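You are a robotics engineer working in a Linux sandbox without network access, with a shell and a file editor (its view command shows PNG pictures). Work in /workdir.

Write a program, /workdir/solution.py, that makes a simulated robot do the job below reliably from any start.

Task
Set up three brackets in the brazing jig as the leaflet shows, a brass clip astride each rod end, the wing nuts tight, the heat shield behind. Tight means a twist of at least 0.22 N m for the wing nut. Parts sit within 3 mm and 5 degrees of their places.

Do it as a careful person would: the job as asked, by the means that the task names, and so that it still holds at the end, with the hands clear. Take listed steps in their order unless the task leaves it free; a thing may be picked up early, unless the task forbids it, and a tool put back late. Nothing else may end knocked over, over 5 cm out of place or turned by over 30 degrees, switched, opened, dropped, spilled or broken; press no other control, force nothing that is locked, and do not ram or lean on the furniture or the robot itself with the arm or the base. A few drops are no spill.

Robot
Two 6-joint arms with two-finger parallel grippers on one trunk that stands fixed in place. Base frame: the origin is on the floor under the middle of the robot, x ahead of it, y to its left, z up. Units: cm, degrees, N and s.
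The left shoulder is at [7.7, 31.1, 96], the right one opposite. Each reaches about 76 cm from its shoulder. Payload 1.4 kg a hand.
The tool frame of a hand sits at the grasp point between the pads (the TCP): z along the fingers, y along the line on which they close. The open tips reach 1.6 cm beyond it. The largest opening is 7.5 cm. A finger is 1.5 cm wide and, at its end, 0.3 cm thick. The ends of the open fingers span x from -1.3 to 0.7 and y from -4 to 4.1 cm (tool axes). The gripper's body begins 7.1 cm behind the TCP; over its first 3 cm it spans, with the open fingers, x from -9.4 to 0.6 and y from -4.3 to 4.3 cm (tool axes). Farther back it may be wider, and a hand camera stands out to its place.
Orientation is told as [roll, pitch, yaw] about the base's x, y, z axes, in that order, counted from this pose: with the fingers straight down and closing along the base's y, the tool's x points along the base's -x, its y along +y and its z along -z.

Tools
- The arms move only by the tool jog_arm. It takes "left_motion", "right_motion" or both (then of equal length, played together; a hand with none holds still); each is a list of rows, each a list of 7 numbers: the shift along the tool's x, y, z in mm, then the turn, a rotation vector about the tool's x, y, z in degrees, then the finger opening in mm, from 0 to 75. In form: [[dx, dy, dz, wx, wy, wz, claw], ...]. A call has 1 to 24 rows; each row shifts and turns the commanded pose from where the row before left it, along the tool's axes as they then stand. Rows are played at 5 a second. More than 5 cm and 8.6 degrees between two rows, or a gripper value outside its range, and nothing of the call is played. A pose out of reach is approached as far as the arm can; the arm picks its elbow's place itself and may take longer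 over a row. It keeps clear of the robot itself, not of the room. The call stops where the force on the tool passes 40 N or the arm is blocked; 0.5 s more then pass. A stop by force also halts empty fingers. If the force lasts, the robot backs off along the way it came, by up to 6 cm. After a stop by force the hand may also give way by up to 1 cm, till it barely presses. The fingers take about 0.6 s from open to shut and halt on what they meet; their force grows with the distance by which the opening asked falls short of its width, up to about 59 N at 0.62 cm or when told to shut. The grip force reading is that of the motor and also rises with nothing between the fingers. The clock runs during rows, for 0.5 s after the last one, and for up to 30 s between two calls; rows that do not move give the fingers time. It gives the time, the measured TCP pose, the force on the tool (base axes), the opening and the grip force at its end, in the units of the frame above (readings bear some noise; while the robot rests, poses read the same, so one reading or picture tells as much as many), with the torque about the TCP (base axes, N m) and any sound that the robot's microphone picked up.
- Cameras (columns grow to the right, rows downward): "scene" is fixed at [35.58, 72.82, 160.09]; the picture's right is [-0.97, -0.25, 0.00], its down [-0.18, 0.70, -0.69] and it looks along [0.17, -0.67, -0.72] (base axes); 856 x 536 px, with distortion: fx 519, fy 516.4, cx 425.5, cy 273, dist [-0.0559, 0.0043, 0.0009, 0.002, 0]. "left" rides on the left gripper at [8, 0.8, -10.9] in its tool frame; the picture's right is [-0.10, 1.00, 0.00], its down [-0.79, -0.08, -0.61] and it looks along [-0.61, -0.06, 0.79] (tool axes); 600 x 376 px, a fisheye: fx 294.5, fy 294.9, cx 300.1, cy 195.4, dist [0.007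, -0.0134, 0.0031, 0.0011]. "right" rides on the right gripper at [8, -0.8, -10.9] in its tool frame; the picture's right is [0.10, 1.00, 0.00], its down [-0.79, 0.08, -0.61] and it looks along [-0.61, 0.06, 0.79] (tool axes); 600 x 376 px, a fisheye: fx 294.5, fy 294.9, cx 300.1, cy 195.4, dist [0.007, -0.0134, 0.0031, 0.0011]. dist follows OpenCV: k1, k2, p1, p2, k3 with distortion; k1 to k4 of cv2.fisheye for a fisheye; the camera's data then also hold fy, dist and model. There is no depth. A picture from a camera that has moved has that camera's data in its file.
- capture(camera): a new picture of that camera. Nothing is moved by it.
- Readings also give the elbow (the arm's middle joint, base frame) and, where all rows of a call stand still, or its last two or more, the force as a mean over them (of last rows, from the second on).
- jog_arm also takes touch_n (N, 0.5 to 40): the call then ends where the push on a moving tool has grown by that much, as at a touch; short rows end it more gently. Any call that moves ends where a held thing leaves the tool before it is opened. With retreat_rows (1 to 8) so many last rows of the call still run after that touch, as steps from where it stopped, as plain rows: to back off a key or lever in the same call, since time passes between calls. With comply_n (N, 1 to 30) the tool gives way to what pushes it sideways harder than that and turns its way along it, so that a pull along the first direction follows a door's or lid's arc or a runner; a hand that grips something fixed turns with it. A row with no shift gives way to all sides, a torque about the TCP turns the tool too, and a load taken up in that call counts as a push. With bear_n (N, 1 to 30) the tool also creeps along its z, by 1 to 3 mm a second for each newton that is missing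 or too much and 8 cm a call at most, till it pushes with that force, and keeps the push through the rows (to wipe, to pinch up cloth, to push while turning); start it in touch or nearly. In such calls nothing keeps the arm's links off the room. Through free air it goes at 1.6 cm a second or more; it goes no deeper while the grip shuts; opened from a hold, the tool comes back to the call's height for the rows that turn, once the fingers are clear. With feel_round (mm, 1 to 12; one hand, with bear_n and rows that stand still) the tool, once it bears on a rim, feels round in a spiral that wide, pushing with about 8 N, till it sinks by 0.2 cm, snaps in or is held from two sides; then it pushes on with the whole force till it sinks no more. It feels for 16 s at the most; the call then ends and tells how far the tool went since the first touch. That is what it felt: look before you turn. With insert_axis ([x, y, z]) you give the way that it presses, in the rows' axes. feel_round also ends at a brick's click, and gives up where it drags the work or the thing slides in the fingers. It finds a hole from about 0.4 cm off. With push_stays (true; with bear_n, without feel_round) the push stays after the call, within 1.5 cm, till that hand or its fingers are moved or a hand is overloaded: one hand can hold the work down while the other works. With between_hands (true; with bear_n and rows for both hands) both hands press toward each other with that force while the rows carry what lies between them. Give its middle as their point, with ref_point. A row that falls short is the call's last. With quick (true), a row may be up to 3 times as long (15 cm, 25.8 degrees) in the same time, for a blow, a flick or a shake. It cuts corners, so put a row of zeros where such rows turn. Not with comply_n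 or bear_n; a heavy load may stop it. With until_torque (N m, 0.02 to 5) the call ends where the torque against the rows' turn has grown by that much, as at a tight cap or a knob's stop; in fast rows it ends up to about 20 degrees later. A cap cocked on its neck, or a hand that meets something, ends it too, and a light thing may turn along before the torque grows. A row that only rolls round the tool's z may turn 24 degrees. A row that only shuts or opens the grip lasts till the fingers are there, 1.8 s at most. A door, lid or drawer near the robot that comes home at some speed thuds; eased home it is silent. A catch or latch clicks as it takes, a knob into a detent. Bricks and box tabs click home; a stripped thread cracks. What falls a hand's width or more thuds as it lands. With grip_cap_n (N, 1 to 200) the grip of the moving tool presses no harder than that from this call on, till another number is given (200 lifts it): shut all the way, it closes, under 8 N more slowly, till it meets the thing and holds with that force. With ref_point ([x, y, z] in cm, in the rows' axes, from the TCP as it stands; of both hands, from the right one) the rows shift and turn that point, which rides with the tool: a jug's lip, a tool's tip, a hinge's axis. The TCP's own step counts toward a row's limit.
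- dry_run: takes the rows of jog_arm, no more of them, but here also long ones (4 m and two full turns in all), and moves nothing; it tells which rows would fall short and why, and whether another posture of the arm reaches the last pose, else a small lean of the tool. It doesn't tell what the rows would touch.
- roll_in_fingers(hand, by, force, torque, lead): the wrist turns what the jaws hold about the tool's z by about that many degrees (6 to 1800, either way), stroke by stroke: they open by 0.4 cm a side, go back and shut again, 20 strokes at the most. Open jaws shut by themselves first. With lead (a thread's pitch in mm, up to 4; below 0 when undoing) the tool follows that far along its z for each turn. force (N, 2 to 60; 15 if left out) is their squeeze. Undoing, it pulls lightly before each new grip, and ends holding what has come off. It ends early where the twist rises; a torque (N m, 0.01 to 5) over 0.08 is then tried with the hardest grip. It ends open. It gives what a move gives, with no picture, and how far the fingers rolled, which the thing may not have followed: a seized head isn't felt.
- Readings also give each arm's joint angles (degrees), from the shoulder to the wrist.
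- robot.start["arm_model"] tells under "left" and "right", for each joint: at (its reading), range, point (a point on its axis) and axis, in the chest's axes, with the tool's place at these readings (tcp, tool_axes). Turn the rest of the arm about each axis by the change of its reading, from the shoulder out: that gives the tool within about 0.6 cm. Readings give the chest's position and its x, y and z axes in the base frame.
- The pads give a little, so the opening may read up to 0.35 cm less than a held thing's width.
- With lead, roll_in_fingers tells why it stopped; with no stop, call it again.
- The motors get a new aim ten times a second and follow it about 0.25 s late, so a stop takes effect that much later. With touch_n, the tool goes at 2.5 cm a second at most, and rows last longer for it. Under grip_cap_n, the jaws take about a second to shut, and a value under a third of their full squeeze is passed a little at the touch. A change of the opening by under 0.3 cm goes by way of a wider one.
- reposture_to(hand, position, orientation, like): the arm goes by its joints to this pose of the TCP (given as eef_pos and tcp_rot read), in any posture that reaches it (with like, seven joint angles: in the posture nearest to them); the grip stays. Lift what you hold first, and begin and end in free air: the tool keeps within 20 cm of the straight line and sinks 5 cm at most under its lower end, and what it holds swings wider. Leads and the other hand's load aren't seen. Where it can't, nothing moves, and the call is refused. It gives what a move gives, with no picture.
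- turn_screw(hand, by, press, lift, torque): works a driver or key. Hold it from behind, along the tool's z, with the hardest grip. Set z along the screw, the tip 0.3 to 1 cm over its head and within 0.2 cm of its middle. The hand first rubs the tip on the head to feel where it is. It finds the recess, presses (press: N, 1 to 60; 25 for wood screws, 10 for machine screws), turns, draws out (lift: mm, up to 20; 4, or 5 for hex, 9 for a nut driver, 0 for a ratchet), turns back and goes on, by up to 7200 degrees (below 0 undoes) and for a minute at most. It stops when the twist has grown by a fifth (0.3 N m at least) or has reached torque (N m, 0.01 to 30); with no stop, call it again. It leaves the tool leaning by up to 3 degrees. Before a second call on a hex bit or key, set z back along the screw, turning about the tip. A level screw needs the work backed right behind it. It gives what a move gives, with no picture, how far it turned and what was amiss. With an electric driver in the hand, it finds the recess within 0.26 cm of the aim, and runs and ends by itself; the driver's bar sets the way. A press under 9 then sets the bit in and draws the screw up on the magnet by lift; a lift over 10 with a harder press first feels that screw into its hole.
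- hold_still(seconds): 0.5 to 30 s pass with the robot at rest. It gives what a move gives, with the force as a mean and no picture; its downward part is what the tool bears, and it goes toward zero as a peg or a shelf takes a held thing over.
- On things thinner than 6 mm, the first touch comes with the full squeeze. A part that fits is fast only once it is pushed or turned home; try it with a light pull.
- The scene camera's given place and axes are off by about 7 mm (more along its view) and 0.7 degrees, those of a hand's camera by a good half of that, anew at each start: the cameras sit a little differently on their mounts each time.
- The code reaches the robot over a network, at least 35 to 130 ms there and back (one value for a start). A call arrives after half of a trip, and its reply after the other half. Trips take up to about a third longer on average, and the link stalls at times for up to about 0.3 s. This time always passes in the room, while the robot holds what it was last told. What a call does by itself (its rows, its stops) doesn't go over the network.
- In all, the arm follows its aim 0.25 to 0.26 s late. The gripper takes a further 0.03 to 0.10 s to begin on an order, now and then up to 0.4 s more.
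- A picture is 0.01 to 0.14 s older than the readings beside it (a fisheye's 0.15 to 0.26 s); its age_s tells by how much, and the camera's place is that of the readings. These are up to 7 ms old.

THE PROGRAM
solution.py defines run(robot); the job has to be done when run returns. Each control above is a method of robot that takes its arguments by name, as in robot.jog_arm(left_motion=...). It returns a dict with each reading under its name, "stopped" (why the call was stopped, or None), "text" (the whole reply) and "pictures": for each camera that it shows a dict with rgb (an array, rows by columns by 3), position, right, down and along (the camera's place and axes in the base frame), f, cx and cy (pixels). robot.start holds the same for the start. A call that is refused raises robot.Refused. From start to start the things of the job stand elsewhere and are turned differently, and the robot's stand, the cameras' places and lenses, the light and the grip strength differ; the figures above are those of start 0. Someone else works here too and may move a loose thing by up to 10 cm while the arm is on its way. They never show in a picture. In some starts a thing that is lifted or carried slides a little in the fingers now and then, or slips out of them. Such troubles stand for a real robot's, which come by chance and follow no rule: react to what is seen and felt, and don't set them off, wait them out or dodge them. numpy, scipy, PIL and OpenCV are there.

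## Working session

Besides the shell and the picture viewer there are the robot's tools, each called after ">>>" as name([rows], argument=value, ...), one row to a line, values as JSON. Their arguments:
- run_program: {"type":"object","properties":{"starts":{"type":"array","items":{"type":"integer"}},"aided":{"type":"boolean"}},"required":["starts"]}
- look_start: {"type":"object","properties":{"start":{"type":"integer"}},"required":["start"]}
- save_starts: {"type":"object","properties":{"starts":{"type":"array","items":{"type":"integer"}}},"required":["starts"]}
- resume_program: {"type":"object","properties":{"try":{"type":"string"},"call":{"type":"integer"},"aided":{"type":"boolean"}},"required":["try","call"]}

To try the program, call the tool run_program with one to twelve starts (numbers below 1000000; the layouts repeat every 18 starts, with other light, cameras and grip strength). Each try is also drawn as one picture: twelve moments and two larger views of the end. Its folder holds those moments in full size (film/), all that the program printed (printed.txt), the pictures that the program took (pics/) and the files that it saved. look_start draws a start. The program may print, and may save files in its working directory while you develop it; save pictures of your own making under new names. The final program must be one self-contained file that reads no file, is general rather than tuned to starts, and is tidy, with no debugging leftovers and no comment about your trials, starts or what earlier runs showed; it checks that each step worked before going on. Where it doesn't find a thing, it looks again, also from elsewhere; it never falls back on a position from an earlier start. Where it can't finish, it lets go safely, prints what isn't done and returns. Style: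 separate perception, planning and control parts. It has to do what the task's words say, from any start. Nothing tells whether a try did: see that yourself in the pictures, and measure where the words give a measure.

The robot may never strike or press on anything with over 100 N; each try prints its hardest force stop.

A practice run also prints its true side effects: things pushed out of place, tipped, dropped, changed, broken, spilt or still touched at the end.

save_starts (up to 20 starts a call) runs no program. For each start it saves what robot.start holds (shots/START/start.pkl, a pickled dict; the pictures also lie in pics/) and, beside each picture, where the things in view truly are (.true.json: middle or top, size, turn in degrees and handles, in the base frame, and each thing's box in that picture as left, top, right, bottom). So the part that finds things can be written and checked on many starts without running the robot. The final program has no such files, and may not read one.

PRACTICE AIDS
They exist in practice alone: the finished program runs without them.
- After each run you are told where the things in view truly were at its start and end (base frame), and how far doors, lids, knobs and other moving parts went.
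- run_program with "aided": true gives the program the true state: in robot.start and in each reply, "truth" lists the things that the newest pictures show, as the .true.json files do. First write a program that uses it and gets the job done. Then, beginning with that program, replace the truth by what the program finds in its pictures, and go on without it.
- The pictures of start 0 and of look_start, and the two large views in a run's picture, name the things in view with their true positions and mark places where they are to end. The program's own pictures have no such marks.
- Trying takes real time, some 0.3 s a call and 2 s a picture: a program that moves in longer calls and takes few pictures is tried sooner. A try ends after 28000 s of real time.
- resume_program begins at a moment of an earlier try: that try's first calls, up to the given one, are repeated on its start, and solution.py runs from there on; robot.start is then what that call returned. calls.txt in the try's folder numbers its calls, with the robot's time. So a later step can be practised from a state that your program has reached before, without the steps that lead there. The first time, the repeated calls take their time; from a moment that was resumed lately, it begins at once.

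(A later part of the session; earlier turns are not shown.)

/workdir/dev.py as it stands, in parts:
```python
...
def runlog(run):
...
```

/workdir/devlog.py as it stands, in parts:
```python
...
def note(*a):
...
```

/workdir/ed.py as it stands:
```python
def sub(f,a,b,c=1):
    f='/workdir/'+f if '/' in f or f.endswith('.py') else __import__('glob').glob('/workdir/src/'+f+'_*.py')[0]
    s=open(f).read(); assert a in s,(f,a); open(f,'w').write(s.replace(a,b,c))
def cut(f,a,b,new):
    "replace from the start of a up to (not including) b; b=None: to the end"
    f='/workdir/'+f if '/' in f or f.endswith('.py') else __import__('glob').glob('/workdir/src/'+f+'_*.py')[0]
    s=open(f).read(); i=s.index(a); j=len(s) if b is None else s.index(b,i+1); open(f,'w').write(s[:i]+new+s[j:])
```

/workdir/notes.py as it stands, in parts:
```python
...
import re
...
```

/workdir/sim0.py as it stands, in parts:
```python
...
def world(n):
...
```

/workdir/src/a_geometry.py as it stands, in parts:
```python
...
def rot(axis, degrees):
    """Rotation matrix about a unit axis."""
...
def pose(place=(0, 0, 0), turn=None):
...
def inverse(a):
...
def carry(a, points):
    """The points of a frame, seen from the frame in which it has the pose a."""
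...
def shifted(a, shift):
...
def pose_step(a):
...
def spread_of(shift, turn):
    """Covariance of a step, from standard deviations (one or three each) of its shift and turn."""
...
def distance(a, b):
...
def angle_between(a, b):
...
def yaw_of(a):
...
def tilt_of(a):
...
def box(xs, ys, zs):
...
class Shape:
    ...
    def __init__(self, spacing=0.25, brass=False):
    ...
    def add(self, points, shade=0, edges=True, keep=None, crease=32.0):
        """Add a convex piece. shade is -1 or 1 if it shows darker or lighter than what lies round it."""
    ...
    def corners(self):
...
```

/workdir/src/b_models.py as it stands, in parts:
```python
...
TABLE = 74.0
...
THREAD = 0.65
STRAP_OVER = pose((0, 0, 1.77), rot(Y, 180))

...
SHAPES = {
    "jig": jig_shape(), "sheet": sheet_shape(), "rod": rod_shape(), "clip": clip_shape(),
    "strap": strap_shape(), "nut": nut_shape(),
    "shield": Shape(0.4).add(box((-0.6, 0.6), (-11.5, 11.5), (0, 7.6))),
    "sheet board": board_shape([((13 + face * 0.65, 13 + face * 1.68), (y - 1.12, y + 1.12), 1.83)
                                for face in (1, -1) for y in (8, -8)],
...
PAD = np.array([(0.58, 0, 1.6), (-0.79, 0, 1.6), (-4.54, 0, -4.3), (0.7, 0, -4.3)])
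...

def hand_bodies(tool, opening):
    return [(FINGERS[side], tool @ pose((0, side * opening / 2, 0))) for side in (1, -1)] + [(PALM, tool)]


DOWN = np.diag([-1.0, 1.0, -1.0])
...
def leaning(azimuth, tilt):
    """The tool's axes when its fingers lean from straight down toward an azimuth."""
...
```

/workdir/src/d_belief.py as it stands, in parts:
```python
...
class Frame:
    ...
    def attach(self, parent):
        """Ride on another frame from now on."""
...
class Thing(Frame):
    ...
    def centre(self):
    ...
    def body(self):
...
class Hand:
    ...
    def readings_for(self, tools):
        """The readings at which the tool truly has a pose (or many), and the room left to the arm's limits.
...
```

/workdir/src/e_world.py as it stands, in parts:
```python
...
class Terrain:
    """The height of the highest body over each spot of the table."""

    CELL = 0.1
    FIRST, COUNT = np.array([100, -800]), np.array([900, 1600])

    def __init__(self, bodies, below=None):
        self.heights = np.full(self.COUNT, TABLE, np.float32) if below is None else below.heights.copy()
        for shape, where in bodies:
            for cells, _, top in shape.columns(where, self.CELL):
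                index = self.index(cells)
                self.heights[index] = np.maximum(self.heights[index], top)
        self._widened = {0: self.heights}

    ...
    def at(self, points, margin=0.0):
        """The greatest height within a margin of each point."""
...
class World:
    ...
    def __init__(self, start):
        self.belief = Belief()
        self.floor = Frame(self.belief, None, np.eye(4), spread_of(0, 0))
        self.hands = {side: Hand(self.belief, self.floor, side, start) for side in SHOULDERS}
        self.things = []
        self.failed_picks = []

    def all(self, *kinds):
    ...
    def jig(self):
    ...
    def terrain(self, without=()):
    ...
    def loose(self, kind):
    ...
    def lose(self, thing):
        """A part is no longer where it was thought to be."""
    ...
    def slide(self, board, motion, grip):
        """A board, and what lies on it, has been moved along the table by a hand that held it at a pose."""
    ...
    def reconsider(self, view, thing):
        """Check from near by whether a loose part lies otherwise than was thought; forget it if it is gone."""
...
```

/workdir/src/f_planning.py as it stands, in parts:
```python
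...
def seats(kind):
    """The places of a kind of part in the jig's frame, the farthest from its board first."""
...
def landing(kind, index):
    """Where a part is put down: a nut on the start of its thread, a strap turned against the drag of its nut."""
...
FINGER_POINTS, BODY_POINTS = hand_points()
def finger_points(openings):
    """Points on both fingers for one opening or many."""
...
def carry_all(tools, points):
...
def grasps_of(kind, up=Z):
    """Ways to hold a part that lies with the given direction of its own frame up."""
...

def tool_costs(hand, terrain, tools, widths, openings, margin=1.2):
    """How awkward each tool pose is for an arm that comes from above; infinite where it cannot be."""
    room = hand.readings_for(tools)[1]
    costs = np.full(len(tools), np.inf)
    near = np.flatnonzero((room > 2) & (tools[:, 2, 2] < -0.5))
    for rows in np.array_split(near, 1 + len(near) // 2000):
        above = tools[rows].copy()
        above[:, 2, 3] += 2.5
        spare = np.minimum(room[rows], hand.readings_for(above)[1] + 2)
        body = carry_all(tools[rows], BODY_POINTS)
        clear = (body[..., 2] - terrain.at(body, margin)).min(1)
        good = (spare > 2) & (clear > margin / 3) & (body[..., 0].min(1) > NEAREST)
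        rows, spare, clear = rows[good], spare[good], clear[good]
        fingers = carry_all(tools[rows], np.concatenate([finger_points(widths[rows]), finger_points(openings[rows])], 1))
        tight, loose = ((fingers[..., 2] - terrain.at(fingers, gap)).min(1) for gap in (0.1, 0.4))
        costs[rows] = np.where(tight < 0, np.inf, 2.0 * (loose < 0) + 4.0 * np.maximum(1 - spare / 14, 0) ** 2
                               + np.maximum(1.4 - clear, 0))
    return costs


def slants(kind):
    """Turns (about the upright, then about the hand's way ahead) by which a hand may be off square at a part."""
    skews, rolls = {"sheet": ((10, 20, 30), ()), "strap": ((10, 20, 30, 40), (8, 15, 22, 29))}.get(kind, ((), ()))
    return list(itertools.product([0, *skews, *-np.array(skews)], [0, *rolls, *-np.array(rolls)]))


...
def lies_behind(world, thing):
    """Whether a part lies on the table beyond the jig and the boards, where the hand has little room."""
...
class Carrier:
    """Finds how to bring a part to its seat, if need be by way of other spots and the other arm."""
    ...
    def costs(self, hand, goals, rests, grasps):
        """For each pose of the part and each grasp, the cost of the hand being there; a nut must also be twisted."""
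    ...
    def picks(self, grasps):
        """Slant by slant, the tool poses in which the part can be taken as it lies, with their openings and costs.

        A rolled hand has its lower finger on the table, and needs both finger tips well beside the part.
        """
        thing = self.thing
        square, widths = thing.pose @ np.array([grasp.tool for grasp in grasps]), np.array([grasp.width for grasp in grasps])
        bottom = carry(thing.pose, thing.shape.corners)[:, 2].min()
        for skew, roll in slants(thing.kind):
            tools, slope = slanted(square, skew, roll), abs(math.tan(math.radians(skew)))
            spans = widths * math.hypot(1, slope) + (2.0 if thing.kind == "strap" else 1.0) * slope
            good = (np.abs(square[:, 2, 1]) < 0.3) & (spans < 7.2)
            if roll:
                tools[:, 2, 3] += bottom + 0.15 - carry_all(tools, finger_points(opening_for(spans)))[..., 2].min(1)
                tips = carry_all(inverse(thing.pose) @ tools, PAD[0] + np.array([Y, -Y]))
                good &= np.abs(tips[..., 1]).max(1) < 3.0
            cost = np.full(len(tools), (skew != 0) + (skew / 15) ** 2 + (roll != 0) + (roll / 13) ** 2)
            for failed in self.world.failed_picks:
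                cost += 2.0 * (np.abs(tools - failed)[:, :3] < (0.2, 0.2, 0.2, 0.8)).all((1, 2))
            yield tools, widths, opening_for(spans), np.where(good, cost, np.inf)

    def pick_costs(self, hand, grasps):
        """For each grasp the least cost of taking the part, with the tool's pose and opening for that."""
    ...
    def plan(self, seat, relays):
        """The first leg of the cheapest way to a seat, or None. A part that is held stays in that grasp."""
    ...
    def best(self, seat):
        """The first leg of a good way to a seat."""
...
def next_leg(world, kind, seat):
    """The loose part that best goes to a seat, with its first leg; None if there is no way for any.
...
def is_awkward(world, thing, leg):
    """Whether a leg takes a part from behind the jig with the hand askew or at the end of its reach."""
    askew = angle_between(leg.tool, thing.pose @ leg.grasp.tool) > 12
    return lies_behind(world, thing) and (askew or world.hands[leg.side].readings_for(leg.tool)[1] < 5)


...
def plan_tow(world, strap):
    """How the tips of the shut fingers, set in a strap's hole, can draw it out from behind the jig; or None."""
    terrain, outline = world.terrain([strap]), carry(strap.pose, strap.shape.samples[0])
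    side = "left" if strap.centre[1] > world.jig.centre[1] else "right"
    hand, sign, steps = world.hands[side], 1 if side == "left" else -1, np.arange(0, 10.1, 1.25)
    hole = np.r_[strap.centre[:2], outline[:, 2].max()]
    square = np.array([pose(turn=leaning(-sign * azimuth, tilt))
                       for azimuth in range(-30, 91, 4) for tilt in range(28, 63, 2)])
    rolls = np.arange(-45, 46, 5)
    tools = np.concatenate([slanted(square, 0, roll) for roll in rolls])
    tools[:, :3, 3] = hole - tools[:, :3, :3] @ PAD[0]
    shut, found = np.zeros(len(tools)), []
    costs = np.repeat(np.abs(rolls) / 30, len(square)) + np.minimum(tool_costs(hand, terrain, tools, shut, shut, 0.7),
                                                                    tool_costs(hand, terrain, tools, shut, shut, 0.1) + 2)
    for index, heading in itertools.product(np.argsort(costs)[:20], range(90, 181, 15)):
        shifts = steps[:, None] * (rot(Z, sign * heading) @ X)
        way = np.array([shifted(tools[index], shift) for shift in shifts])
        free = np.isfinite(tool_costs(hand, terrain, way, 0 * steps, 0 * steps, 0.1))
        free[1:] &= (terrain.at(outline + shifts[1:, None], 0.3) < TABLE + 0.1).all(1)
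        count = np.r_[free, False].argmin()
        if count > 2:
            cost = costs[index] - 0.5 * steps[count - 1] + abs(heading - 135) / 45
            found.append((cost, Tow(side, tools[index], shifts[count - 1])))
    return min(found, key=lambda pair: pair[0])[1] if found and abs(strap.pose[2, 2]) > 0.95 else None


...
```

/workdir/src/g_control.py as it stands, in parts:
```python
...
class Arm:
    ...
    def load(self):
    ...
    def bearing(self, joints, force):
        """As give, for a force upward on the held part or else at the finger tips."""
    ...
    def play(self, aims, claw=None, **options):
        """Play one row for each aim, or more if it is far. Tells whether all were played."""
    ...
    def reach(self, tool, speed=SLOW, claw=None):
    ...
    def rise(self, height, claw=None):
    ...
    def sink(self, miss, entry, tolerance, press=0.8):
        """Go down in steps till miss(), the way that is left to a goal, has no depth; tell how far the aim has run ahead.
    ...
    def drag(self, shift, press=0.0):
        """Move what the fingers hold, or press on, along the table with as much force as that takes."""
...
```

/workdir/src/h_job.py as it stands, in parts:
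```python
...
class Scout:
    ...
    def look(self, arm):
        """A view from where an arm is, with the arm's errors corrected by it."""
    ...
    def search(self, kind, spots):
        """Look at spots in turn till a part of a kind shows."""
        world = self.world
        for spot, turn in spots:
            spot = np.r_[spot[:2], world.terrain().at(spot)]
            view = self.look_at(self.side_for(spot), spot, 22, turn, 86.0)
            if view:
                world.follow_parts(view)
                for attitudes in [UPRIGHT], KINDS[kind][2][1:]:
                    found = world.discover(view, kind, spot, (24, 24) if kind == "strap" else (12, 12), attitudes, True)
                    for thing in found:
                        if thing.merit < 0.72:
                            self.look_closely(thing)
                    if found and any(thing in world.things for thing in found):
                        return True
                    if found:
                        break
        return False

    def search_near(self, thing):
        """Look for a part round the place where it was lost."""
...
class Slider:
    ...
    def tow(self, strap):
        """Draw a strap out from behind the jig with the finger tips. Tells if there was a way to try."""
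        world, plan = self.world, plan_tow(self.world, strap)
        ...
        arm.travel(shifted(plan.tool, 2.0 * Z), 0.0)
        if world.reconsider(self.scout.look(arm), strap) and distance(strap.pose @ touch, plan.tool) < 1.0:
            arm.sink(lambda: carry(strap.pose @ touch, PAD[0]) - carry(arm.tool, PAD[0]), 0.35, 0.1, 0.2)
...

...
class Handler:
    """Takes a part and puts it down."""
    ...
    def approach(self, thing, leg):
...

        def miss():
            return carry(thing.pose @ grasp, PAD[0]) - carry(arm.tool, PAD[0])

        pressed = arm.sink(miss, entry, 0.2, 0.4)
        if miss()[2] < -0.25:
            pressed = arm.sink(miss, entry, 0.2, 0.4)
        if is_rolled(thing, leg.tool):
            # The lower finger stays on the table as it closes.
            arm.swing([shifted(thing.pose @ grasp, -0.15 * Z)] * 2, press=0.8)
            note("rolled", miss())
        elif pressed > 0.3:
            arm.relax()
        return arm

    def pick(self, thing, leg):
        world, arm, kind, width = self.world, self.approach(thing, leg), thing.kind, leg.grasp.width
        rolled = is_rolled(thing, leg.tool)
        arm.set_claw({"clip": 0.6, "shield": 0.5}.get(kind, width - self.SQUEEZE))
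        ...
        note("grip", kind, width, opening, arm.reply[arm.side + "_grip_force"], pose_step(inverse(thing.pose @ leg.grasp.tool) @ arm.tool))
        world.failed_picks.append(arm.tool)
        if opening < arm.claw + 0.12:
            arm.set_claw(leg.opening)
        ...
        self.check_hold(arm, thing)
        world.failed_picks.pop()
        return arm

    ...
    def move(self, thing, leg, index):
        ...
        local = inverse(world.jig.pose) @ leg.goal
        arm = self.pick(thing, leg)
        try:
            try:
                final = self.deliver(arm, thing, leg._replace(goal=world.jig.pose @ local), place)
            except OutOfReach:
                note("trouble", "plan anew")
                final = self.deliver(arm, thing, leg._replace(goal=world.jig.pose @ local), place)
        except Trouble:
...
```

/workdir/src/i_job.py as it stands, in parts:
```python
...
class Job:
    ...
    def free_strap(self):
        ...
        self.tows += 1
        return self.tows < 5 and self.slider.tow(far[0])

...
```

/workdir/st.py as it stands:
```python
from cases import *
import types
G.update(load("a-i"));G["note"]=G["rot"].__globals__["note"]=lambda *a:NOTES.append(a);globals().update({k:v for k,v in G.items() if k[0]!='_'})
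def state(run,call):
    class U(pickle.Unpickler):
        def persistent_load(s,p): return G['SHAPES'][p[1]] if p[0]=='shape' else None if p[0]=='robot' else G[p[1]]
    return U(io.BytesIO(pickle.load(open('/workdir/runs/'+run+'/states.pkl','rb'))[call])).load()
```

```bash
cd /workdir; cp -r src bak/src_0130; grep -n "^def inverse" -A8 src/a_geometry.py; grep -n "Terrain(" src/*.py; cat > e.py <<'E'
from ed import *
sub('b','''STRAP_OVER = pose''','''JIG_CORNERS = box((-11.1, 11.1), (-17.5, 17.5), (-4.0, -3.0, -2.0, -1.4, -0.8, -0.2))
STRAP_OVER = pose''')
sub('b','''def hand_bodies(tool, opening):''','''def finger_gaps(points, opening):
    """How far points of the tool frame lie outside the outline of both fingers."""
    x, y, z = np.moveaxis(points, -1, 0)
    far, thick = (np.interp(z, (-7.1, -4.3, -1.29, 1.6), sizes) for sizes in ((-7.5, -4.54, -2.7, -0.79), (3.0, 2.0, 0.77, 0.3)))
    thick *= 1 - 0.5 * np.clip((0.7 - x) / (0.7 - far), 0, 1)
    return np.max([x - 0.7, far - x, z - 1.6, -7.1 - z, np.abs(y) - opening / 2 - thick], 0)


def hand_bodies(tool, opening):''')
sub('e','''    """The height of the highest body over each spot of the table."""
''','''    """The height of the highest body over each spot of the table, and points on the jig's corners."""
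''')
sub('e','''    def __init__(self, bodies, below=None):
        self.heights = np.full(self.COUNT, TABLE, np.float32) if below is None else below.heights.copy()
        for shape, where in bodies:
''','''    def __init__(self, bodies):
        self.heights, self.corners = np.full(self.COUNT, TABLE, np.float32), np.zeros((1, 3))
        for shape, where in bodies:
            if shape is SHAPES["jig"]:
                self.corners = carry(where, JIG_CORNERS)
''')
sub('f','''        costs[rows] = np.where(tight < 0, np.inf, 2.0 * (loose < 0) + 4.0 * np.maximum(1 - spare / 14, 0) ** 2
                               + np.maximum(1.4 - clear, 0))
''','''        corners = (terrain.corners - tools[rows, None, :3, 3]) @ tools[rows, :3, :3]
        gap = finger_gaps(corners, openings[rows, None]).min(1)
        cost = 2.0 * (loose < 0) + 4.0 * np.maximum(1 - spare / 14, 0) ** 2 + np.maximum(1.4 - clear, 0)
        costs[rows] = np.where((tight < 0) | (gap < 0.5), np.inf, cost + 4.0 * np.maximum(1.2 - gap, 0))
''')
E
python3 e.py; cat > t66.py <<'E'
from st import *
for run,sv,towed in (('043_start229',775,0),('043_start223',735,0),('043_start219',725,1),('043_start220',635,1)):
    d,L,N=runlog(run);job=state(run,sv);W=job.world;h=W.hands['right'];t0=time.time()
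    S=pickle.load(open(d+'/snaps.pkl','rb'))
    print(run,h.joints.offsets,[(carry(inverse(W.jig.pose),s.centre),round(yaw_of(s.pose))) for s in W.loose('strap')])
    if not W.loose('strap'):
        i=min(k for k in S if k>sv and sum(kk=='strap' for kk,q in S[k][4])==3 or k>sv+40 and any(kk=='strap' and q[2,3]<76 for kk,q in S[k][4]));q=[q for kk,q in S[i][4] if kk=='strap' and q[2,3]<76][0];W.add('strap',q,spread_of(.01,.01));print(i,carry(inverse(W.jig.pose),q[:3,3]),yaw_of(q))
    st=W.loose('strap')[0];st.merits=[.9]
    def gap(tool,op): return finger_gaps(carry(inverse(tool),W.terrain().corners),op).min().round(2)
    def show(t,op): return 'gap %.2f room %.1f roll %.2f az %.0f tilt %.0f'%(gap(t,op),h.readings_for(t)[1],t[2,1],yaw_of(t@pose(turn=DOWN)),180-tilt_of(t))
    for k in range(2):
        m=next_leg(W,'strap',W.jig.pose@landing('strap',2))
        print('  ',m and (round(m[1].cost,1),is_awkward(W,*m),show(m[1].tool,m[1].opening),carry(m[1].grasp.tool,PAD[0]),angle_between(m[1].tool,st.pose@m[1].grasp.tool)))
        if k==0: B=W.all('rod board')[0];W.slide(B,pose((-10,0,0)),B.pose)
    p=plan_tow(W,st);print('   tow',p and (show(p.tool,0),p.shift),'%.0fs'%(time.time()-t0))
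E
python3 t66.py
```

```text
41:def inverse(a):
42-    return pose(-a[:3, :3].T @ a[:3, 3], a[:3, :3].T)
43-
44-
45-def carry(a, points):
46-    """The points of a frame, seen from the frame in which it has the pose a."""
47-    return np.asarray(points, float) @ a[:3, :3].T + a[:3, 3]
48-
49-
src/e_world.py:127:        return Terrain([thing.body for thing in lying])
043_start229 [ 0.2   0.29  0.09  0.13 -2.69  2.75] []
785 [ 15.82 -16.13  -7.24] 147.1373581421365
   None
   None
   tow ('gap 0.98 room 3.7 roll -0.17 az 76 tilt 57', array([  0., -10.,   0.])) 12s
043_start223 [ 0.01  0.69 -0.13 -1.09  0.26 -0.99] []
744 [ 15.   -15.58  -7.24] 82.29604254104561
   None
   None
   tow None 10s
043_start219 [ 0.05  0.97  0.61  0.16 -0.32 -3.58] []
735 [ 17.39 -13.16  -7.23] 84.3396271040891
   (np.float64(15.9), True, 'gap 2.25 room 8.8 roll 0.01 az 34 tilt 45', array([ 0.  , -1.91,  0.6 ]), 40.000000000000014)
   (np.float64(15.9), True, 'gap 2.25 room 8.8 roll 0.01 az 34 tilt 45', array([ 0.  , -1.91,  0.6 ]), 40.000000000000014)
   tow ('gap 1.33 room 12.8 roll 0.26 az 12 tilt 46', array([  0., -10.,   0.])) 11s
043_start220 [ 0.01  0.74 -0.09 -0.53 -0.51  2.62] []
644 [ 15.2  -15.34  -7.23] 176.3696412275324
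   None
   None
   tow None 12s
```

```bash
cd /workdir; cat > t67.py <<'E'
from st import *
for run,sv in (('043_start229',775),('043_start223',735),('043_start220',635)):
    d,L,N=runlog(run);job=state(run,sv);W=job.world;h=W.hands['right'];t0=time.time()
    S=pickle.load(open(d+'/snaps.pkl','rb'))
    i=min(k for k in S if k>sv and sum(kk=='strap' for kk,q in S[k][4])==3 or k>sv+40 and any(kk=='strap' and q[2,3]<76 for kk,q in S[k][4]));q=[q for kk,q in S[i][4] if kk=='strap' and q[2,3]<76][0];st=W.add('strap',q,spread_of(.01,.01))
    B=W.all('rod board')[0];W.slide(B,pose((-10,0,0)),B.pose);ter=W.terrain([st])
    hole=np.r_[st.centre[:2],75.4]
    P=[(az,ti,tw) for az in range(20,121,4) for ti in range(30,80,3) for tw in range(-120,121,6)]
    T=np.array([pose(turn=leaning(a,t)@rot(Z,w)) for a,t,w in P]);P=np.array(P)
    tips=box((.58,-.79),(.3,-.3),(1.6,));Q=carry_all(T,tips);low=Q[np.arange(len(T)),Q[...,2].argmin(1)];T[:,:3,3]=hole-low
    room=h.readings_for(T)[1];body=carry_all(T,BODY_POINTS);clear=(body[...,2]-ter.at(body,.7)).min(1)
    f=carry_all(T,finger_points(0.));fc=(f[...,2]-ter.at(f,.1)).min(1)
    gap=finger_gaps((ter.corners-T[:,None,:3,3])@T[:,:3,:3],0).min(1)
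    print(run,[a for c,a in N if a[0]=='tow'][:1])
    for r,cl in ((0,.25),(2,.25),(2,.6),(5,.25)):
        ok=np.flatnonzero((room>r)&(clear>cl)&(fc>0));ok=ok[np.argsort(-gap[ok])[:4]]
        print('  room>',r,cl,*['%s g%.2f r%.0f c%.1f'%(P[k],gap[k],room[k],clear[k]) for k in ok],sep=' | ')
E
python3 t67.py
```

```text
043_start229 []
  room> | 0 | 0.25 | [48 63 90] g2.47 r2 c1.4 | [48 66 90] g2.47 r4 c0.9 | [48 63 84] g2.13 r2 c1.4 | [48 66 84] g2.10 r4 c0.9
  room> | 2 | 0.25 | [48 63 90] g2.47 r2 c1.4 | [48 66 90] g2.47 r4 c0.9 | [48 66 84] g2.10 r4 c0.9 | [40 51 90] g1.87 r2 c0.3
  room> | 2 | 0.6 | [48 63 90] g2.47 r2 c1.4 | [48 66 90] g2.47 r4 c0.9 | [48 66 84] g2.10 r4 c0.9 | [48 66 78] g1.70 r4 c0.9
  room> | 5 | 0.25 | [48 69 78] g1.75 r6 c0.3 | [36 51 90] g1.55 r8 c0.3 | [48 69 72] g1.53 r6 c0.4 | [ 48  60 102] g0.95 r7 c0.4
043_start223 [('tow', array([-0.69,  0.68,  2.8 ]), array([0.01, 0.  , 1.41]), array([ 0. , -7.5,  0. ]))]
  room> | 0 | 0.25 | [40 51 90] g0.92 r2 c0.3 | [ 56  57 -12] g0.35 r3 c0.6 | [ 56  57 -18] g0.04 r6 c0.7 | [ 56  54 -18] g0.04 r1 c0.9
  room> | 2 | 0.25 | [ 56  57 -12] g0.35 r3 c0.6 | [ 56  57 -18] g0.04 r6 c0.7 | [28 42 90] g0.02 r6 c0.3 | [ 60  57 -24] g0.01 r2 c0.9
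  room> | 2 | 0.6 | [ 56  57 -12] g0.35 r3 c0.6 | [ 56  57 -18] g0.04 r6 c0.7 | [ 60  57 -24] g0.01 r2 c0.9 | [ 60  57 -30] g-0.35 r5 c1.1
  room> | 5 | 0.25 | [ 56  57 -18] g0.04 r6 c0.7 | [28 42 90] g0.02 r6 c0.3 | [ 60  57 -30] g-0.35 r5 c1.1 | [ 60  60 -30] g-0.40 r9 c0.3
043_start220 [('tow', array([0.69, 0.73, 2.77]), array([-0.01, -0.  ,  1.4 ]), array([-2.59, -9.66,  0.  ]))]
  room> | 0 | 0.25 | [ 56  57 -18] g-0.00 r3 c0.7 | [28 42 90] g-0.10 r4 c0.3 | [ 56  54 -24] g-0.27 r2 c0.5 | [ 60  57 -30] g-0.34 r2 c0.5
  room> | 2 | 0.25 | [ 56  57 -18] g-0.00 r3 c0.7 | [28 42 90] g-0.10 r4 c0.3 | [ 56  54 -24] g-0.27 r2 c0.5 | [ 60  60 -30] g-0.40 r5 c0.3
  room> | 2 | 0.6 | [ 56  57 -18] g-0.00 r3 c0.7
  room> | 5 | 0.25
```

```bash
cd /workdir; diff -r src bak/src_0130 | head -60
```

```text
diff -r src/b_models.py bak/src_0130/b_models.py
18d17
< JIG_CORNERS = box((-11.1, 11.1), (-17.5, 17.5), (-4.0, -3.0, -2.0, -1.4, -0.8, -0.2))
144,151d142
< 
< 
< def finger_gaps(points, opening):
<     """How far points of the tool frame lie outside the outline of both fingers."""
<     x, y, z = np.moveaxis(points, -1, 0)
<     far, thick = (np.interp(z, (-7.1, -4.3, -1.29, 1.6), sizes) for sizes in ((-7.5, -4.54, -2.7, -0.79), (3.0, 2.0, 0.77, 0.3)))
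<     thick *= 1 - 0.5 * np.clip((0.7 - x) / (0.7 - far), 0, 1)
<     return np.max([x - 0.7, far - x, z - 1.6, -7.1 - z, np.abs(y) - opening / 2 - thick], 0)
diff -r src/e_world.py bak/src_0130/e_world.py
8c8
<     """The height of the highest body over each spot of the table, and points on the jig's corners."""
---
>     """The height of the highest body over each spot of the table."""
13,14c13,14
<     def __init__(self, bodies):
<         self.heights, self.corners = np.full(self.COUNT, TABLE, np.float32), np.zeros((1, 3))
---
>     def __init__(self, bodies, below=None):
>         self.heights = np.full(self.COUNT, TABLE, np.float32) if below is None else below.heights.copy()
16,17d15
<             if shape is SHAPES["jig"]:
<                 self.corners = carry(where, JIG_CORNERS)
diff -r src/f_planning.py bak/src_0130/f_planning.py
115,118c115,116
<         corners = (terrain.corners - tools[rows, None, :3, 3]) @ tools[rows, :3, :3]
<         gap = finger_gaps(corners, openings[rows, None]).min(1)
<         cost = 2.0 * (loose < 0) + 4.0 * np.maximum(1 - spare / 14, 0) ** 2 + np.maximum(1.4 - clear, 0)
<         costs[rows] = np.where((tight < 0) | (gap < 0.5), np.inf, cost + 4.0 * np.maximum(1.2 - gap, 0))
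---
>         costs[rows] = np.where(tight < 0, np.inf, 2.0 * (loose < 0) + 4.0 * np.maximum(1 - spare / 14, 0) ** 2
>                                + np.maximum(1.4 - clear, 0))
```

```bash
cd /workdir; cat > e.py <<'E'
from ed import *
sub('f','''def tool_costs(hand, terrain, tools, widths, openings, margin=1.2):
    """How awkward each tool pose is for an arm that comes from above; infinite where it cannot be."""
''','''def tool_costs(hand, terrain, tools, widths, openings, margin=1.2):
    """How awkward each tool pose is for an arm that comes from above; infinite where it cannot be.

    The palm keeps a margin; with hardly any margin, the fingers may also graze a corner of the jig.
    """
''')
sub('f','''(tight < 0) | (gap < 0.5), np.inf''','''(tight < 0) | (gap < (0.5 if margin > 0.2 else -0.7)), np.inf''')
sub('f','''def slants(kind):''','''def repeat_costs(world, tools):
    """What it costs to try tool poses like those that have failed."""
    return sum(2.0 * (np.abs(tools - failed)[:, :3] < (0.15, 0.15, 0.15, 1.0)).all((1, 2)) for failed in world.failed_tools)


def slants(kind):''')
sub('f','''            cost = np.full(len(tools), (skew != 0) + (skew / 15) ** 2 + (roll != 0) + (roll / 13) ** 2)
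            for failed in self.world.failed_picks:
                cost += 2.0 * (np.abs(tools - failed)[:, :3] < (0.2, 0.2, 0.2, 0.8)).all((1, 2))
''','''            cost = (skew != 0) + (skew / 15) ** 2 + (roll != 0) + (roll / 13) ** 2 + repeat_costs(self.world, tools)
''')
sub('f','''    """Whether a leg takes a part from behind the jig with the hand askew or at the end of its reach."""
    askew = angle_between(leg.tool, thing.pose @ leg.grasp.tool) > 12
    return lies_behind(world, thing) and (askew or world.hands[leg.side].readings_for(leg.tool)[1] < 5)
''','''    """Whether a leg takes a part from behind the jig with the hand askew, at the end of its reach or after failures."""
    askew = angle_between(leg.tool, thing.pose @ leg.grasp.tool) > 12
    stretched = world.hands[leg.side].readings_for(leg.tool)[1] < 5
    return lies_behind(world, thing) and (askew or stretched or thing.failures > 1)
''')
cut('f','''    square = np.array([pose(turn=leaning(-sign * azimuth, tilt))''' if False else '''    square = np.array([pose(turn=leaning(-sign''','''    for index, heading in''','''    turns = np.array(list(itertools.product(range(-30, 91, 3), range(28, 60, 2), range(-48, 49, 6))))
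    tools = np.array([pose(turn=leaning(-sign * azimuth, tilt) @ rot(Z, twist)) for azimuth, tilt, twist in turns])
    tools[:, :3, 3] = hole - tools[:, :3, :3] @ PAD[0]
    shut, found = np.zeros(len(tools)), []
    roomy, tight = (tool_costs(hand, terrain, tools, shut, shut, margin) for margin in (0.7, 0.1))
    costs = np.abs(turns[:, 2]) / 40 + np.minimum(roomy, tight + 2) + repeat_costs(world, tools)
''')
sub('e','self.failed_picks = []','self.failed_tools = []')
cut('h','''        if world.reconsider(self.scout.look(arm), strap) and''','''        return True

    def restore''','''
        def miss():
            return carry(strap.pose @ touch, PAD[0]) - carry(arm.tool, PAD[0])

        if world.reconsider(self.scout.look(arm), strap) and distance(strap.pose @ touch, plan.tool) < 1.0:
            arm.sink(miss, 0.35, 0.1, 0.2)
            start = arm.tool
            arm.play([arm.aim + share * arm.bearing(arm.readings, -2.0) for share in (0.5, 1, 1)])
            note("tow down", carry(inverse(strap.pose) @ arm.tool, PAD[0]))
            if miss()[2] < -0.3:
                world.failed_tools.append(plan.tool)
            arm.drag(plan.shift, 2.5)
            arm.rise(Handler.HOVER)
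            world.lose(strap)
            strap.local = shifted(strap.pose, (arm.tool - start)[:3, 3] * (1, 1, 0))
            self.scout.search_near(strap)
''')
sub('h','''        world.failed_picks.append(arm.tool)
''','')
sub('h','''        world.failed_picks.pop()
''','')
sub('h','''        arm = self.pick(thing, leg)
        try:
            try:''','''        try:
            arm = self.pick(thing, leg)
        except Trouble:
            world.failed_tools.append(leg.tool)
            raise
        try:
            try:''')
sub('i','self.tows < 5','self.tows < 7')
E
python3 e.py; grep -n "failed_picks" src/*; sed -i 's/^    p=plan_tow(W,st);print.*/    for k in range(3):\n        p=plan_tow(W,st);print("   tow",p and (show(p.tool,0),p.shift),"%.0fs"%(time.time()-t0))\n        if p: W.failed_tools.append(p.tool)/; s/t0=time.time()$/t0=time.time();W.failed_tools=[]/' t66.py; python3 t66.py
```

```text
043_start229 [ 0.2   0.29  0.09  0.13 -2.69  2.75] []
785 [ 15.82 -16.13  -7.24] 147.1373581421365
   None
   None
   tow ('gap 1.14 room 3.6 roll -0.18 az 79 tilt 58', array([  0., -10.,   0.])) 12s
   tow ('gap 0.68 room 5.1 roll -0.34 az 100 tilt 58', array([-2.59, -9.66,  0.  ])) 13s
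   tow ('gap 0.81 room 2.0 roll -0.08 az 61 tilt 54', array([-2.59, -9.66,  0.  ])) 13s
043_start223 [ 0.01  0.69 -0.13 -1.09  0.26 -0.99] []
744 [ 15.   -15.58  -7.24] 82.29604254104561
   None
   None
   tow ('gap -0.41 room 11.5 roll -0.26 az 86 tilt 58', array([ 0.  , -8.75,  0.  ])) 11s
   tow ('gap -0.11 room 8.7 roll 0.00 az 48 tilt 56', array([ 0. , -7.5,  0. ])) 12s
   tow ('gap -0.41 room 11.5 roll -0.26 az 86 tilt 58', array([ 0.  , -8.75,  0.  ])) 12s
043_start219 [ 0.05  0.97  0.61  0.16 -0.32 -3.58] []
735 [ 17.39 -13.16  -7.23] 84.3396271040891
   (np.float64(15.9), True, 'gap 2.25 room 8.8 roll 0.01 az 34 tilt 45', array([ 0.  , -1.91,  0.6 ]), 40.000000000000014)
   (np.float64(15.9), True, 'gap 2.25 room 8.8 roll 0.01 az 34 tilt 45', array([ 0.  , -1.91,  0.6 ]), 40.000000000000014)
   tow ('gap 1.24 room 15.5 roll 0.22 az 14 tilt 46', array([-2.59, -9.66,  0.  ])) 12s
   tow ('gap 1.80 room 12.4 roll 0.07 az 28 tilt 42', array([-2.59, -9.66,  0.  ])) 12s
   tow ('gap 1.17 room 9.5 roll 0.38 az 6 tilt 50', array([-2.59, -9.66,  0.  ])) 13s
043_start220 [ 0.01  0.74 -0.09 -0.53 -0.51  2.62] []
644 [ 15.2  -15.34  -7.23] 176.3696412275324
   None
   None
   tow ('gap -0.46 room 6.5 roll -0.26 az 84 tilt 56', array([-2.59, -9.66,  0.  ])) 12s
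   tow ('gap -0.46 room 6.5 roll -0.26 az 84 tilt 56', array([-2.59, -9.66,  0.  ])) 13s
   tow ('gap 0.00 room 2.6 roll 0.00 az 51 tilt 56', array([-2.26, -8.45,  0.  ])) 14s
```

```bash
cd /workdir; python3 notes.py 043_start216 '^(leg|trouble|grip|held|miss|down|saved|sits|STOP|other|wider)' 0 330 2>&1 | cut -c1-9000
```

```text
39 saved 39 | 39 leg sheet 0 left 17.51 [48.76 35.67 75.90] 49.80 4.82 | 48 grip sheet 4.82 4.77 23.50 [-.02 -.17 .09 -15.42 -.14 -12.31] | 51 held sheet .58 [-1.38 .01 2.97 -97.32 -97.29 45.85] | 54 wider sheet .47 .83 [-.07 .18 -.51 7.36 2.92 .09] | 54 held sheet .83 [-.91 -.04 3.22 -92.69 -90.49 48.24] | 54 trouble plan anew | 57 wider sheet .80 .83 [0 -.11 -.01 .07 .19 .10] | 57 held sheet .83 [-.95 -.03 3.31 -92.75 -90.21 48.17] | 60 held sheet .75 [-.99 -.02 3.37 -93.08 -89.80 48.45] | 60 miss [.06 -.08 1.80] [.37 -.54 .36] | 71 held sheet .71 [-1.00 -.01 3.40 -93.42 -89.84 48.20] | 71 down [-.05 -.22 .16 -3.14 -1.16 -.39] | 76 other sheet .54 .47 16.73 | 76 leg sheet 0 right 9.32 [54.74 5.35 82.33] 52.57 4.82 | 82 other sheet .30 .54 16.66 | 82 trouble a sheet is not where it was seen | 87 leg sheet 0 left 19.73 [56.77 35.29 75.90] 50.35 4.82 | 98 grip sheet 4.82 4.74 22.50 [-.22 -.11 -.07 -23.43 -.40 -18.93] | 101 wider sheet .40 .64 [.06 .14 -.39 7.92 -1.75 .47] | 101 held sheet .64 [-.17 .03 2.68 -91.55 -92.55 53.24] | 116 other sheet .39 .52 24.71 | 116 trouble a sheet is held awkwardly | 119 leg sheet 0 left 16.48 [59.11 33.82 75.72] 45.97 4.82 | 129 grip sheet 4.82 4.74 23.00 [-.05 -.26 .14 -6.75 -1.90 -6.80] | 132 wider sheet .71 .89 [.05 .28 -.43 7.16 -.59 .28] | 132 held sheet .89 [-1.73 .01 4.43 -92.41 -92.78 51.29] | 135 held sheet .93 [-1.83 .02 4.57 -92.37 -92.75 51.31] | 138 held sheet .91 [-1.86 .02 4.62 -92.31 -92.79 51.27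] | 138 miss [.04 -.13 1.76] [.27 -.40 -.27] | 144 held sheet .91 [-1.86 .01 4.62 -92.24 -92.83 51.22] | 144 down [-.08 -.29 .88 -1.94 -.06 -.57] | 147 held sheet .93 [-1.89 .01 4.65 -92.23 -92.92 51.13] | 150 held sheet .94 [-1.88 0 4.65 -92.14 -92.95 51.07] | 150 miss [.29 -.02 2.05] [-.03 -.41 .13] | 155 held sheet .92 [-1.87 0 4.65 -92.08 -92.96 51.06] | 155 down [.06 .16 .05 -.20 -.21 .35] | 159 leg sheet 0 right 13.05 [54.68 5.91 81.95] 49.92 4.82 | 165 wider sheet .54 .62 [-.09 -.05 .34 -4.96 -.29 -.44] | 165 other sheet .62 .39 162.94 | 171 grip sheet 4.82 4.42 .50 [-.79 -.18 -.16 15.88 -.54 11.09] | 173 trouble the fingers missed a sheet | 173 leg sheet 0 right 12.31 [54.57 5.86 82.28] 49.95 4.82 | 184 grip sheet 4.82 4.74 23.20 [-.22 .31 .12 6.92 -.87 6.11] | 185 STOP stopped in row 4 (right hand): the held thing left the tool; the commanded pose is now the measured one | 186 trouble a sheet slipped out of the fingers | 209 other sheet .46 .48 9.53 | 236 wider sheet .38 .52 [-.03 -.68 .02 -.95 -.38 -.80] | 236 other sheet .52 .54 .86 | 239 other sheet .31 .36 172.20 | 250 other sheet .25 .38 167.36 | 271 other sheet .27 .60 179.03 | 274 other sheet .62 .60 4.62 | 280 wider sheet .68 .85 [.20 .10 -.12 -1.25 -1.94 -1.95] | 283 wider sheet .64 .87 [.07 -.06 -.03 .53 1.12 -5.51] | 310 other sheet .26 .38 22.67 | 326 saved 326 | 
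```

```bash
cd /workdir; python3 ov.py 043_start216 60,71,76,79,82,87 170; python3 notes.py 043_start216 '^(sink|fix)' 60 90; python3 t55.py 043_start216 60 76 | cut -c1-130
```

```text
61 sink [.03 -.12 1.30] .05 | 62 sink [.01 -.01 1.19] -.01 | 63 sink [.08 -.02 .63] .08 | 64 sink [-.03 -.16 .33] .44 | 65 sink [-.02 -.15 .14] .61 | 66 sink [.04 -.18 .06] .70 | 67 sink [.02 -.22 .08] .82 | 68 sink [.06 -.15 .10] .95 | 69 sink [.01 -.11 .04] 1.02 | 82 fix jig .64 .73 | 87 fix jig .81 .83 | 90 fix sheet board .84 .85 | 
61 jog_ 3 [54.5  9.5 84.1] [-10.2  53.1  69.7  40.2 -56.6  70. ] [ 0.1  0.2  0.1 -0.7 -1.2  0.4] 4.77 0.04 []
62 jog_ 2 [54.5  9.6 84. ] [-10.1  53.   70.1  39.9 -56.6  70. ] [ 0.1  0.3 -0.2 -0.4 -1.3  0.6] 4.77 0.04 []
63 jog_ 3 [54.5  9.6 83.4] [-10.1  53.7  70.3  39.  -56.7  70. ] [ 0.1  0.2  0.2 -0.6 -1.2  0.6] 4.77 0.05 []
64 jog_ 3 [54.4  9.4 83. ] [-10.   54.1  71.   37.8 -57.8  70.1] [-0.   0.3  0.2 -0.6 -0.   0.4] 4.77 0.02 []
65 jog_ 2 [54.5  9.4 82.8] [ -9.9  54.2  71.5  36.9 -58.2  70. ] [-0.   0.6 -0.2  0.1  0.3  0.8] 4.77 0.06 []
66 jog_ 2 [54.5  9.4 82.7] [ -9.8  54.5  71.2  36.8 -58.4  70.1] [0.1 0.4 0.  0.  0.5 0.8] 4.74 0.09 []
67 jog_ 2 [54.5  9.4 82.7] [ -9.7  54.7  71.1  36.9 -59.   70.7] [ 0.1  0.3  0.3 -0.1  1.   0.5] 4.74 0.03 []
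68 jog_ 2 [54.5  9.4 82.7] [ -9.6  54.7  71.4  36.6 -59.3  70.7] [0.1 0.4 0.1 0.3 1.3 0.8] 4.74 0.06 []
69 jog_ 2 [54.5  9.5 82.6] [ -9.5  54.6  71.8  36.3 -59.4  70.8] [ 0.1  0.5 -0.   0.5  1.4  0.8] 4.74 0.08 []
70 hold 0 [54.5  9.5 82.6] 4.74 0.07 []
72 jog_ 1 [54.5  9.5 82.7] [ -9.5  54.6  71.5  36.5 -59.6  70.9] [ 0.  -0.   0.3 -0.4  0.1 -0.1] 4.74 0.05 []
73 jog_ 2 [54.5  9.4 82.7] [ -9.5  54.5  71.8  36.1 -59.7  70.7] [-0.   0.1  0.   0.   0.2  0.1] 5.95 0.04 []
74 jog_ 5 [54.5  9.4 85. ] [ -9.5  52.6  69.8  40.5 -59.6  71.3] [ 0.1 -0.5  0.1  0.4 -0.6 -0. ] 5.95 0.01 []
75 hold 0 [54.5  9.4 85.1] 5.95 0.06 []
```

View /workdir/v/a.png

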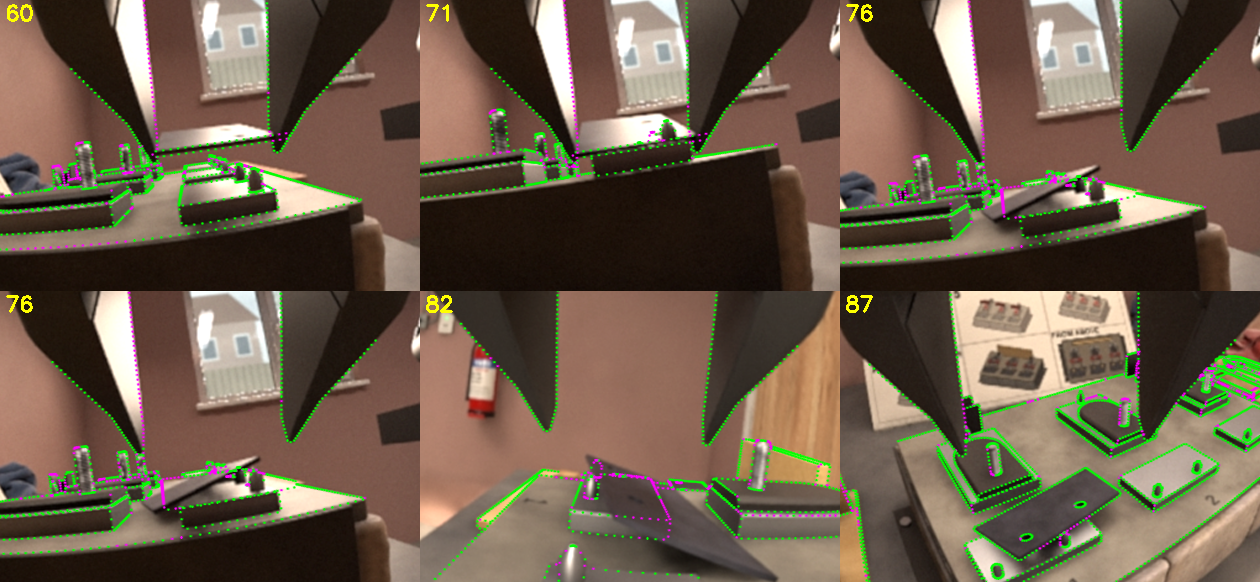

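```bash
cd /workdir; cat > t68.py <<'E'
from st import *
run='043_start216';d,L,N=runlog(run);job=state(run,39);W=job.world;W.failed_tools=[]
S=pickle.load(open(d+'/snaps.pkl','rb'))
print({s:h.joints.offsets for s,h in W.hands.items()},W.jig.pose[:3,3],[t.centre for t in W.all('sheet')])
for c in (87,90,159,209,250,283):
    i=max(k for k in S if k<=c);print(i,[pose_step(inverse(W.jig.pose)@q) for k,q in S[i][4] if k=='sheet'])
q=[q for k,q in S[87][4] if k=='sheet' and q[2,3]>80][0]
sh=min(W.all('sheet'),key=lambda t:t.centre[0]);sh.attach(W.floor);sh.local=q
C=Carrier(W,sh)
for nm,gr in(('flat',grasps_of('sheet')),('up',grasps_of('sheet',sh.pose[2,:3]))):
  for s,h in W.hands.items():
    c,t,o=C.pick_costs(h,gr);print(nm,s,len(gr),np.sort(c)[:3])
    if not len(gr): continue
    for tools,w,op,cost in C.picks(gr):
        room=h.readings_for(tools)[1];f=carry_all(tools,np.concatenate([finger_points(w),finger_points(op)],1));cl=(f[...,2]-C.terrain.at(f,.1)).min(1);b=carry_all(tools,BODY_POINTS);bc=(b[...,2]-C.terrain.at(b,1.2)).min(1)
        ok=(room>2)&np.isfinite(cost)&(bc>.4);print('    ',ok.sum(),cl[ok].max() if ok.any() else None,np.isfinite(cost).sum(),room.max().round(1))
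for i in range(3): print(i,C.best(W.jig.pose@seats('sheet')[i]) is not None)
E
python3 t68.py
```

```text
{'left': array([-0.06, -0.22,  0.56, -1.82,  0.63,  1.31]), 'right': array([ 0.03, -0.77,  0.36, -4.39,  1.02,  0.27])} [60.72 -5.6  81.21] [array([64.82, 34.87, 75.87]), array([56.78, 35.27, 75.89]), array([48.76, 35.67, 75.9 ])]
87 [array([ 4.14, 40.51, -5.44, -0.08,  0.1 , -2.13]), array([-3.91, 40.91, -5.42, -0.36, -0.03, -6.18]), array([-4.69,  9.39,  0.84,  1.14, 16.48, 10.39])]
90 [array([ 4.14, 40.5 , -5.44, -0.07,  0.1 , -2.13]), array([-3.93, 40.89, -5.38, -0.01,  0.04, -6.03]), array([-4.69,  9.39,  0.84,  1.14, 16.49, 10.39])]
159 [array([-4.69,  9.37,  0.84,  1.14, 16.49, 10.4 ]), array([-6.03, 11.54,  0.63,  4.91,  0.06,  0.25]), array([ 6.21, 41.65, -5.48,  2.62, 10.77, 19.01])]
209 [array([ 6.23, 41.72, -5.51,  2.27, 10.84, 18.88])]
250 [array([ 6.28, 41.74, -5.55,  2.17, 10.72, 18.74]), array([  23.59,    7.74,   -6.99, -179.04,   17.84,   -0.2 ])]
283 [array([ 6.3 , 41.74, -5.55,  2.16, 10.66, 18.67]), array([  23.6 ,    7.75,   -6.99, -179.04,   17.82,   -0.2 ]), array([-18.09,  45.65,  -7.02,   0.12, 179.84,   0.13]), array([  18.26,   38.89,   -0.63,  -22.75,   12.36, -136.88]), array([15.85, 24.53, -1.21, 25.07, 24.3 , 72.68])]
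flat left 437 [inf inf inf]
     10 -0.3228277668423942 437 10.1
     31 -0.3489983255151117 437 31.8
     47 -0.40390674267487725 437 41.8
     60 -0.4907611715933484 437 50.3
     0 None 437 -12.7
     0 None 437 -34.5
     0 None 437 -53.0
flat right 437 [inf inf inf]
     0 None 437 -55.0
     0 None 437 -80.0
     0 None 437 -88.8
     0 None 437 -76.6
     0 None 437 -28.6
     0 None 437 -4.0
     0 None 437 17.5
up left 490 [inf inf inf]
     22 -0.2834141317435126 490 15.5
     53 -0.31872838423500127 490 33.2
     75 -0.37813235435882575 490 42.0
     89 -0.46948233624137004 490 50.4
     0 None 490 -9.0
     0 None 490 -32.5
     0 None 490 -51.6
up right 490 [inf inf inf]
     0 None 490 -57.1
     0 None 490 -80.2
     0 None 490 -88.2
     0 None 490 -75.0
     0 None 490 -32.4
     0 None 490 -9.1
     0 None 490 11.9
0 False
1 False
2 False
```

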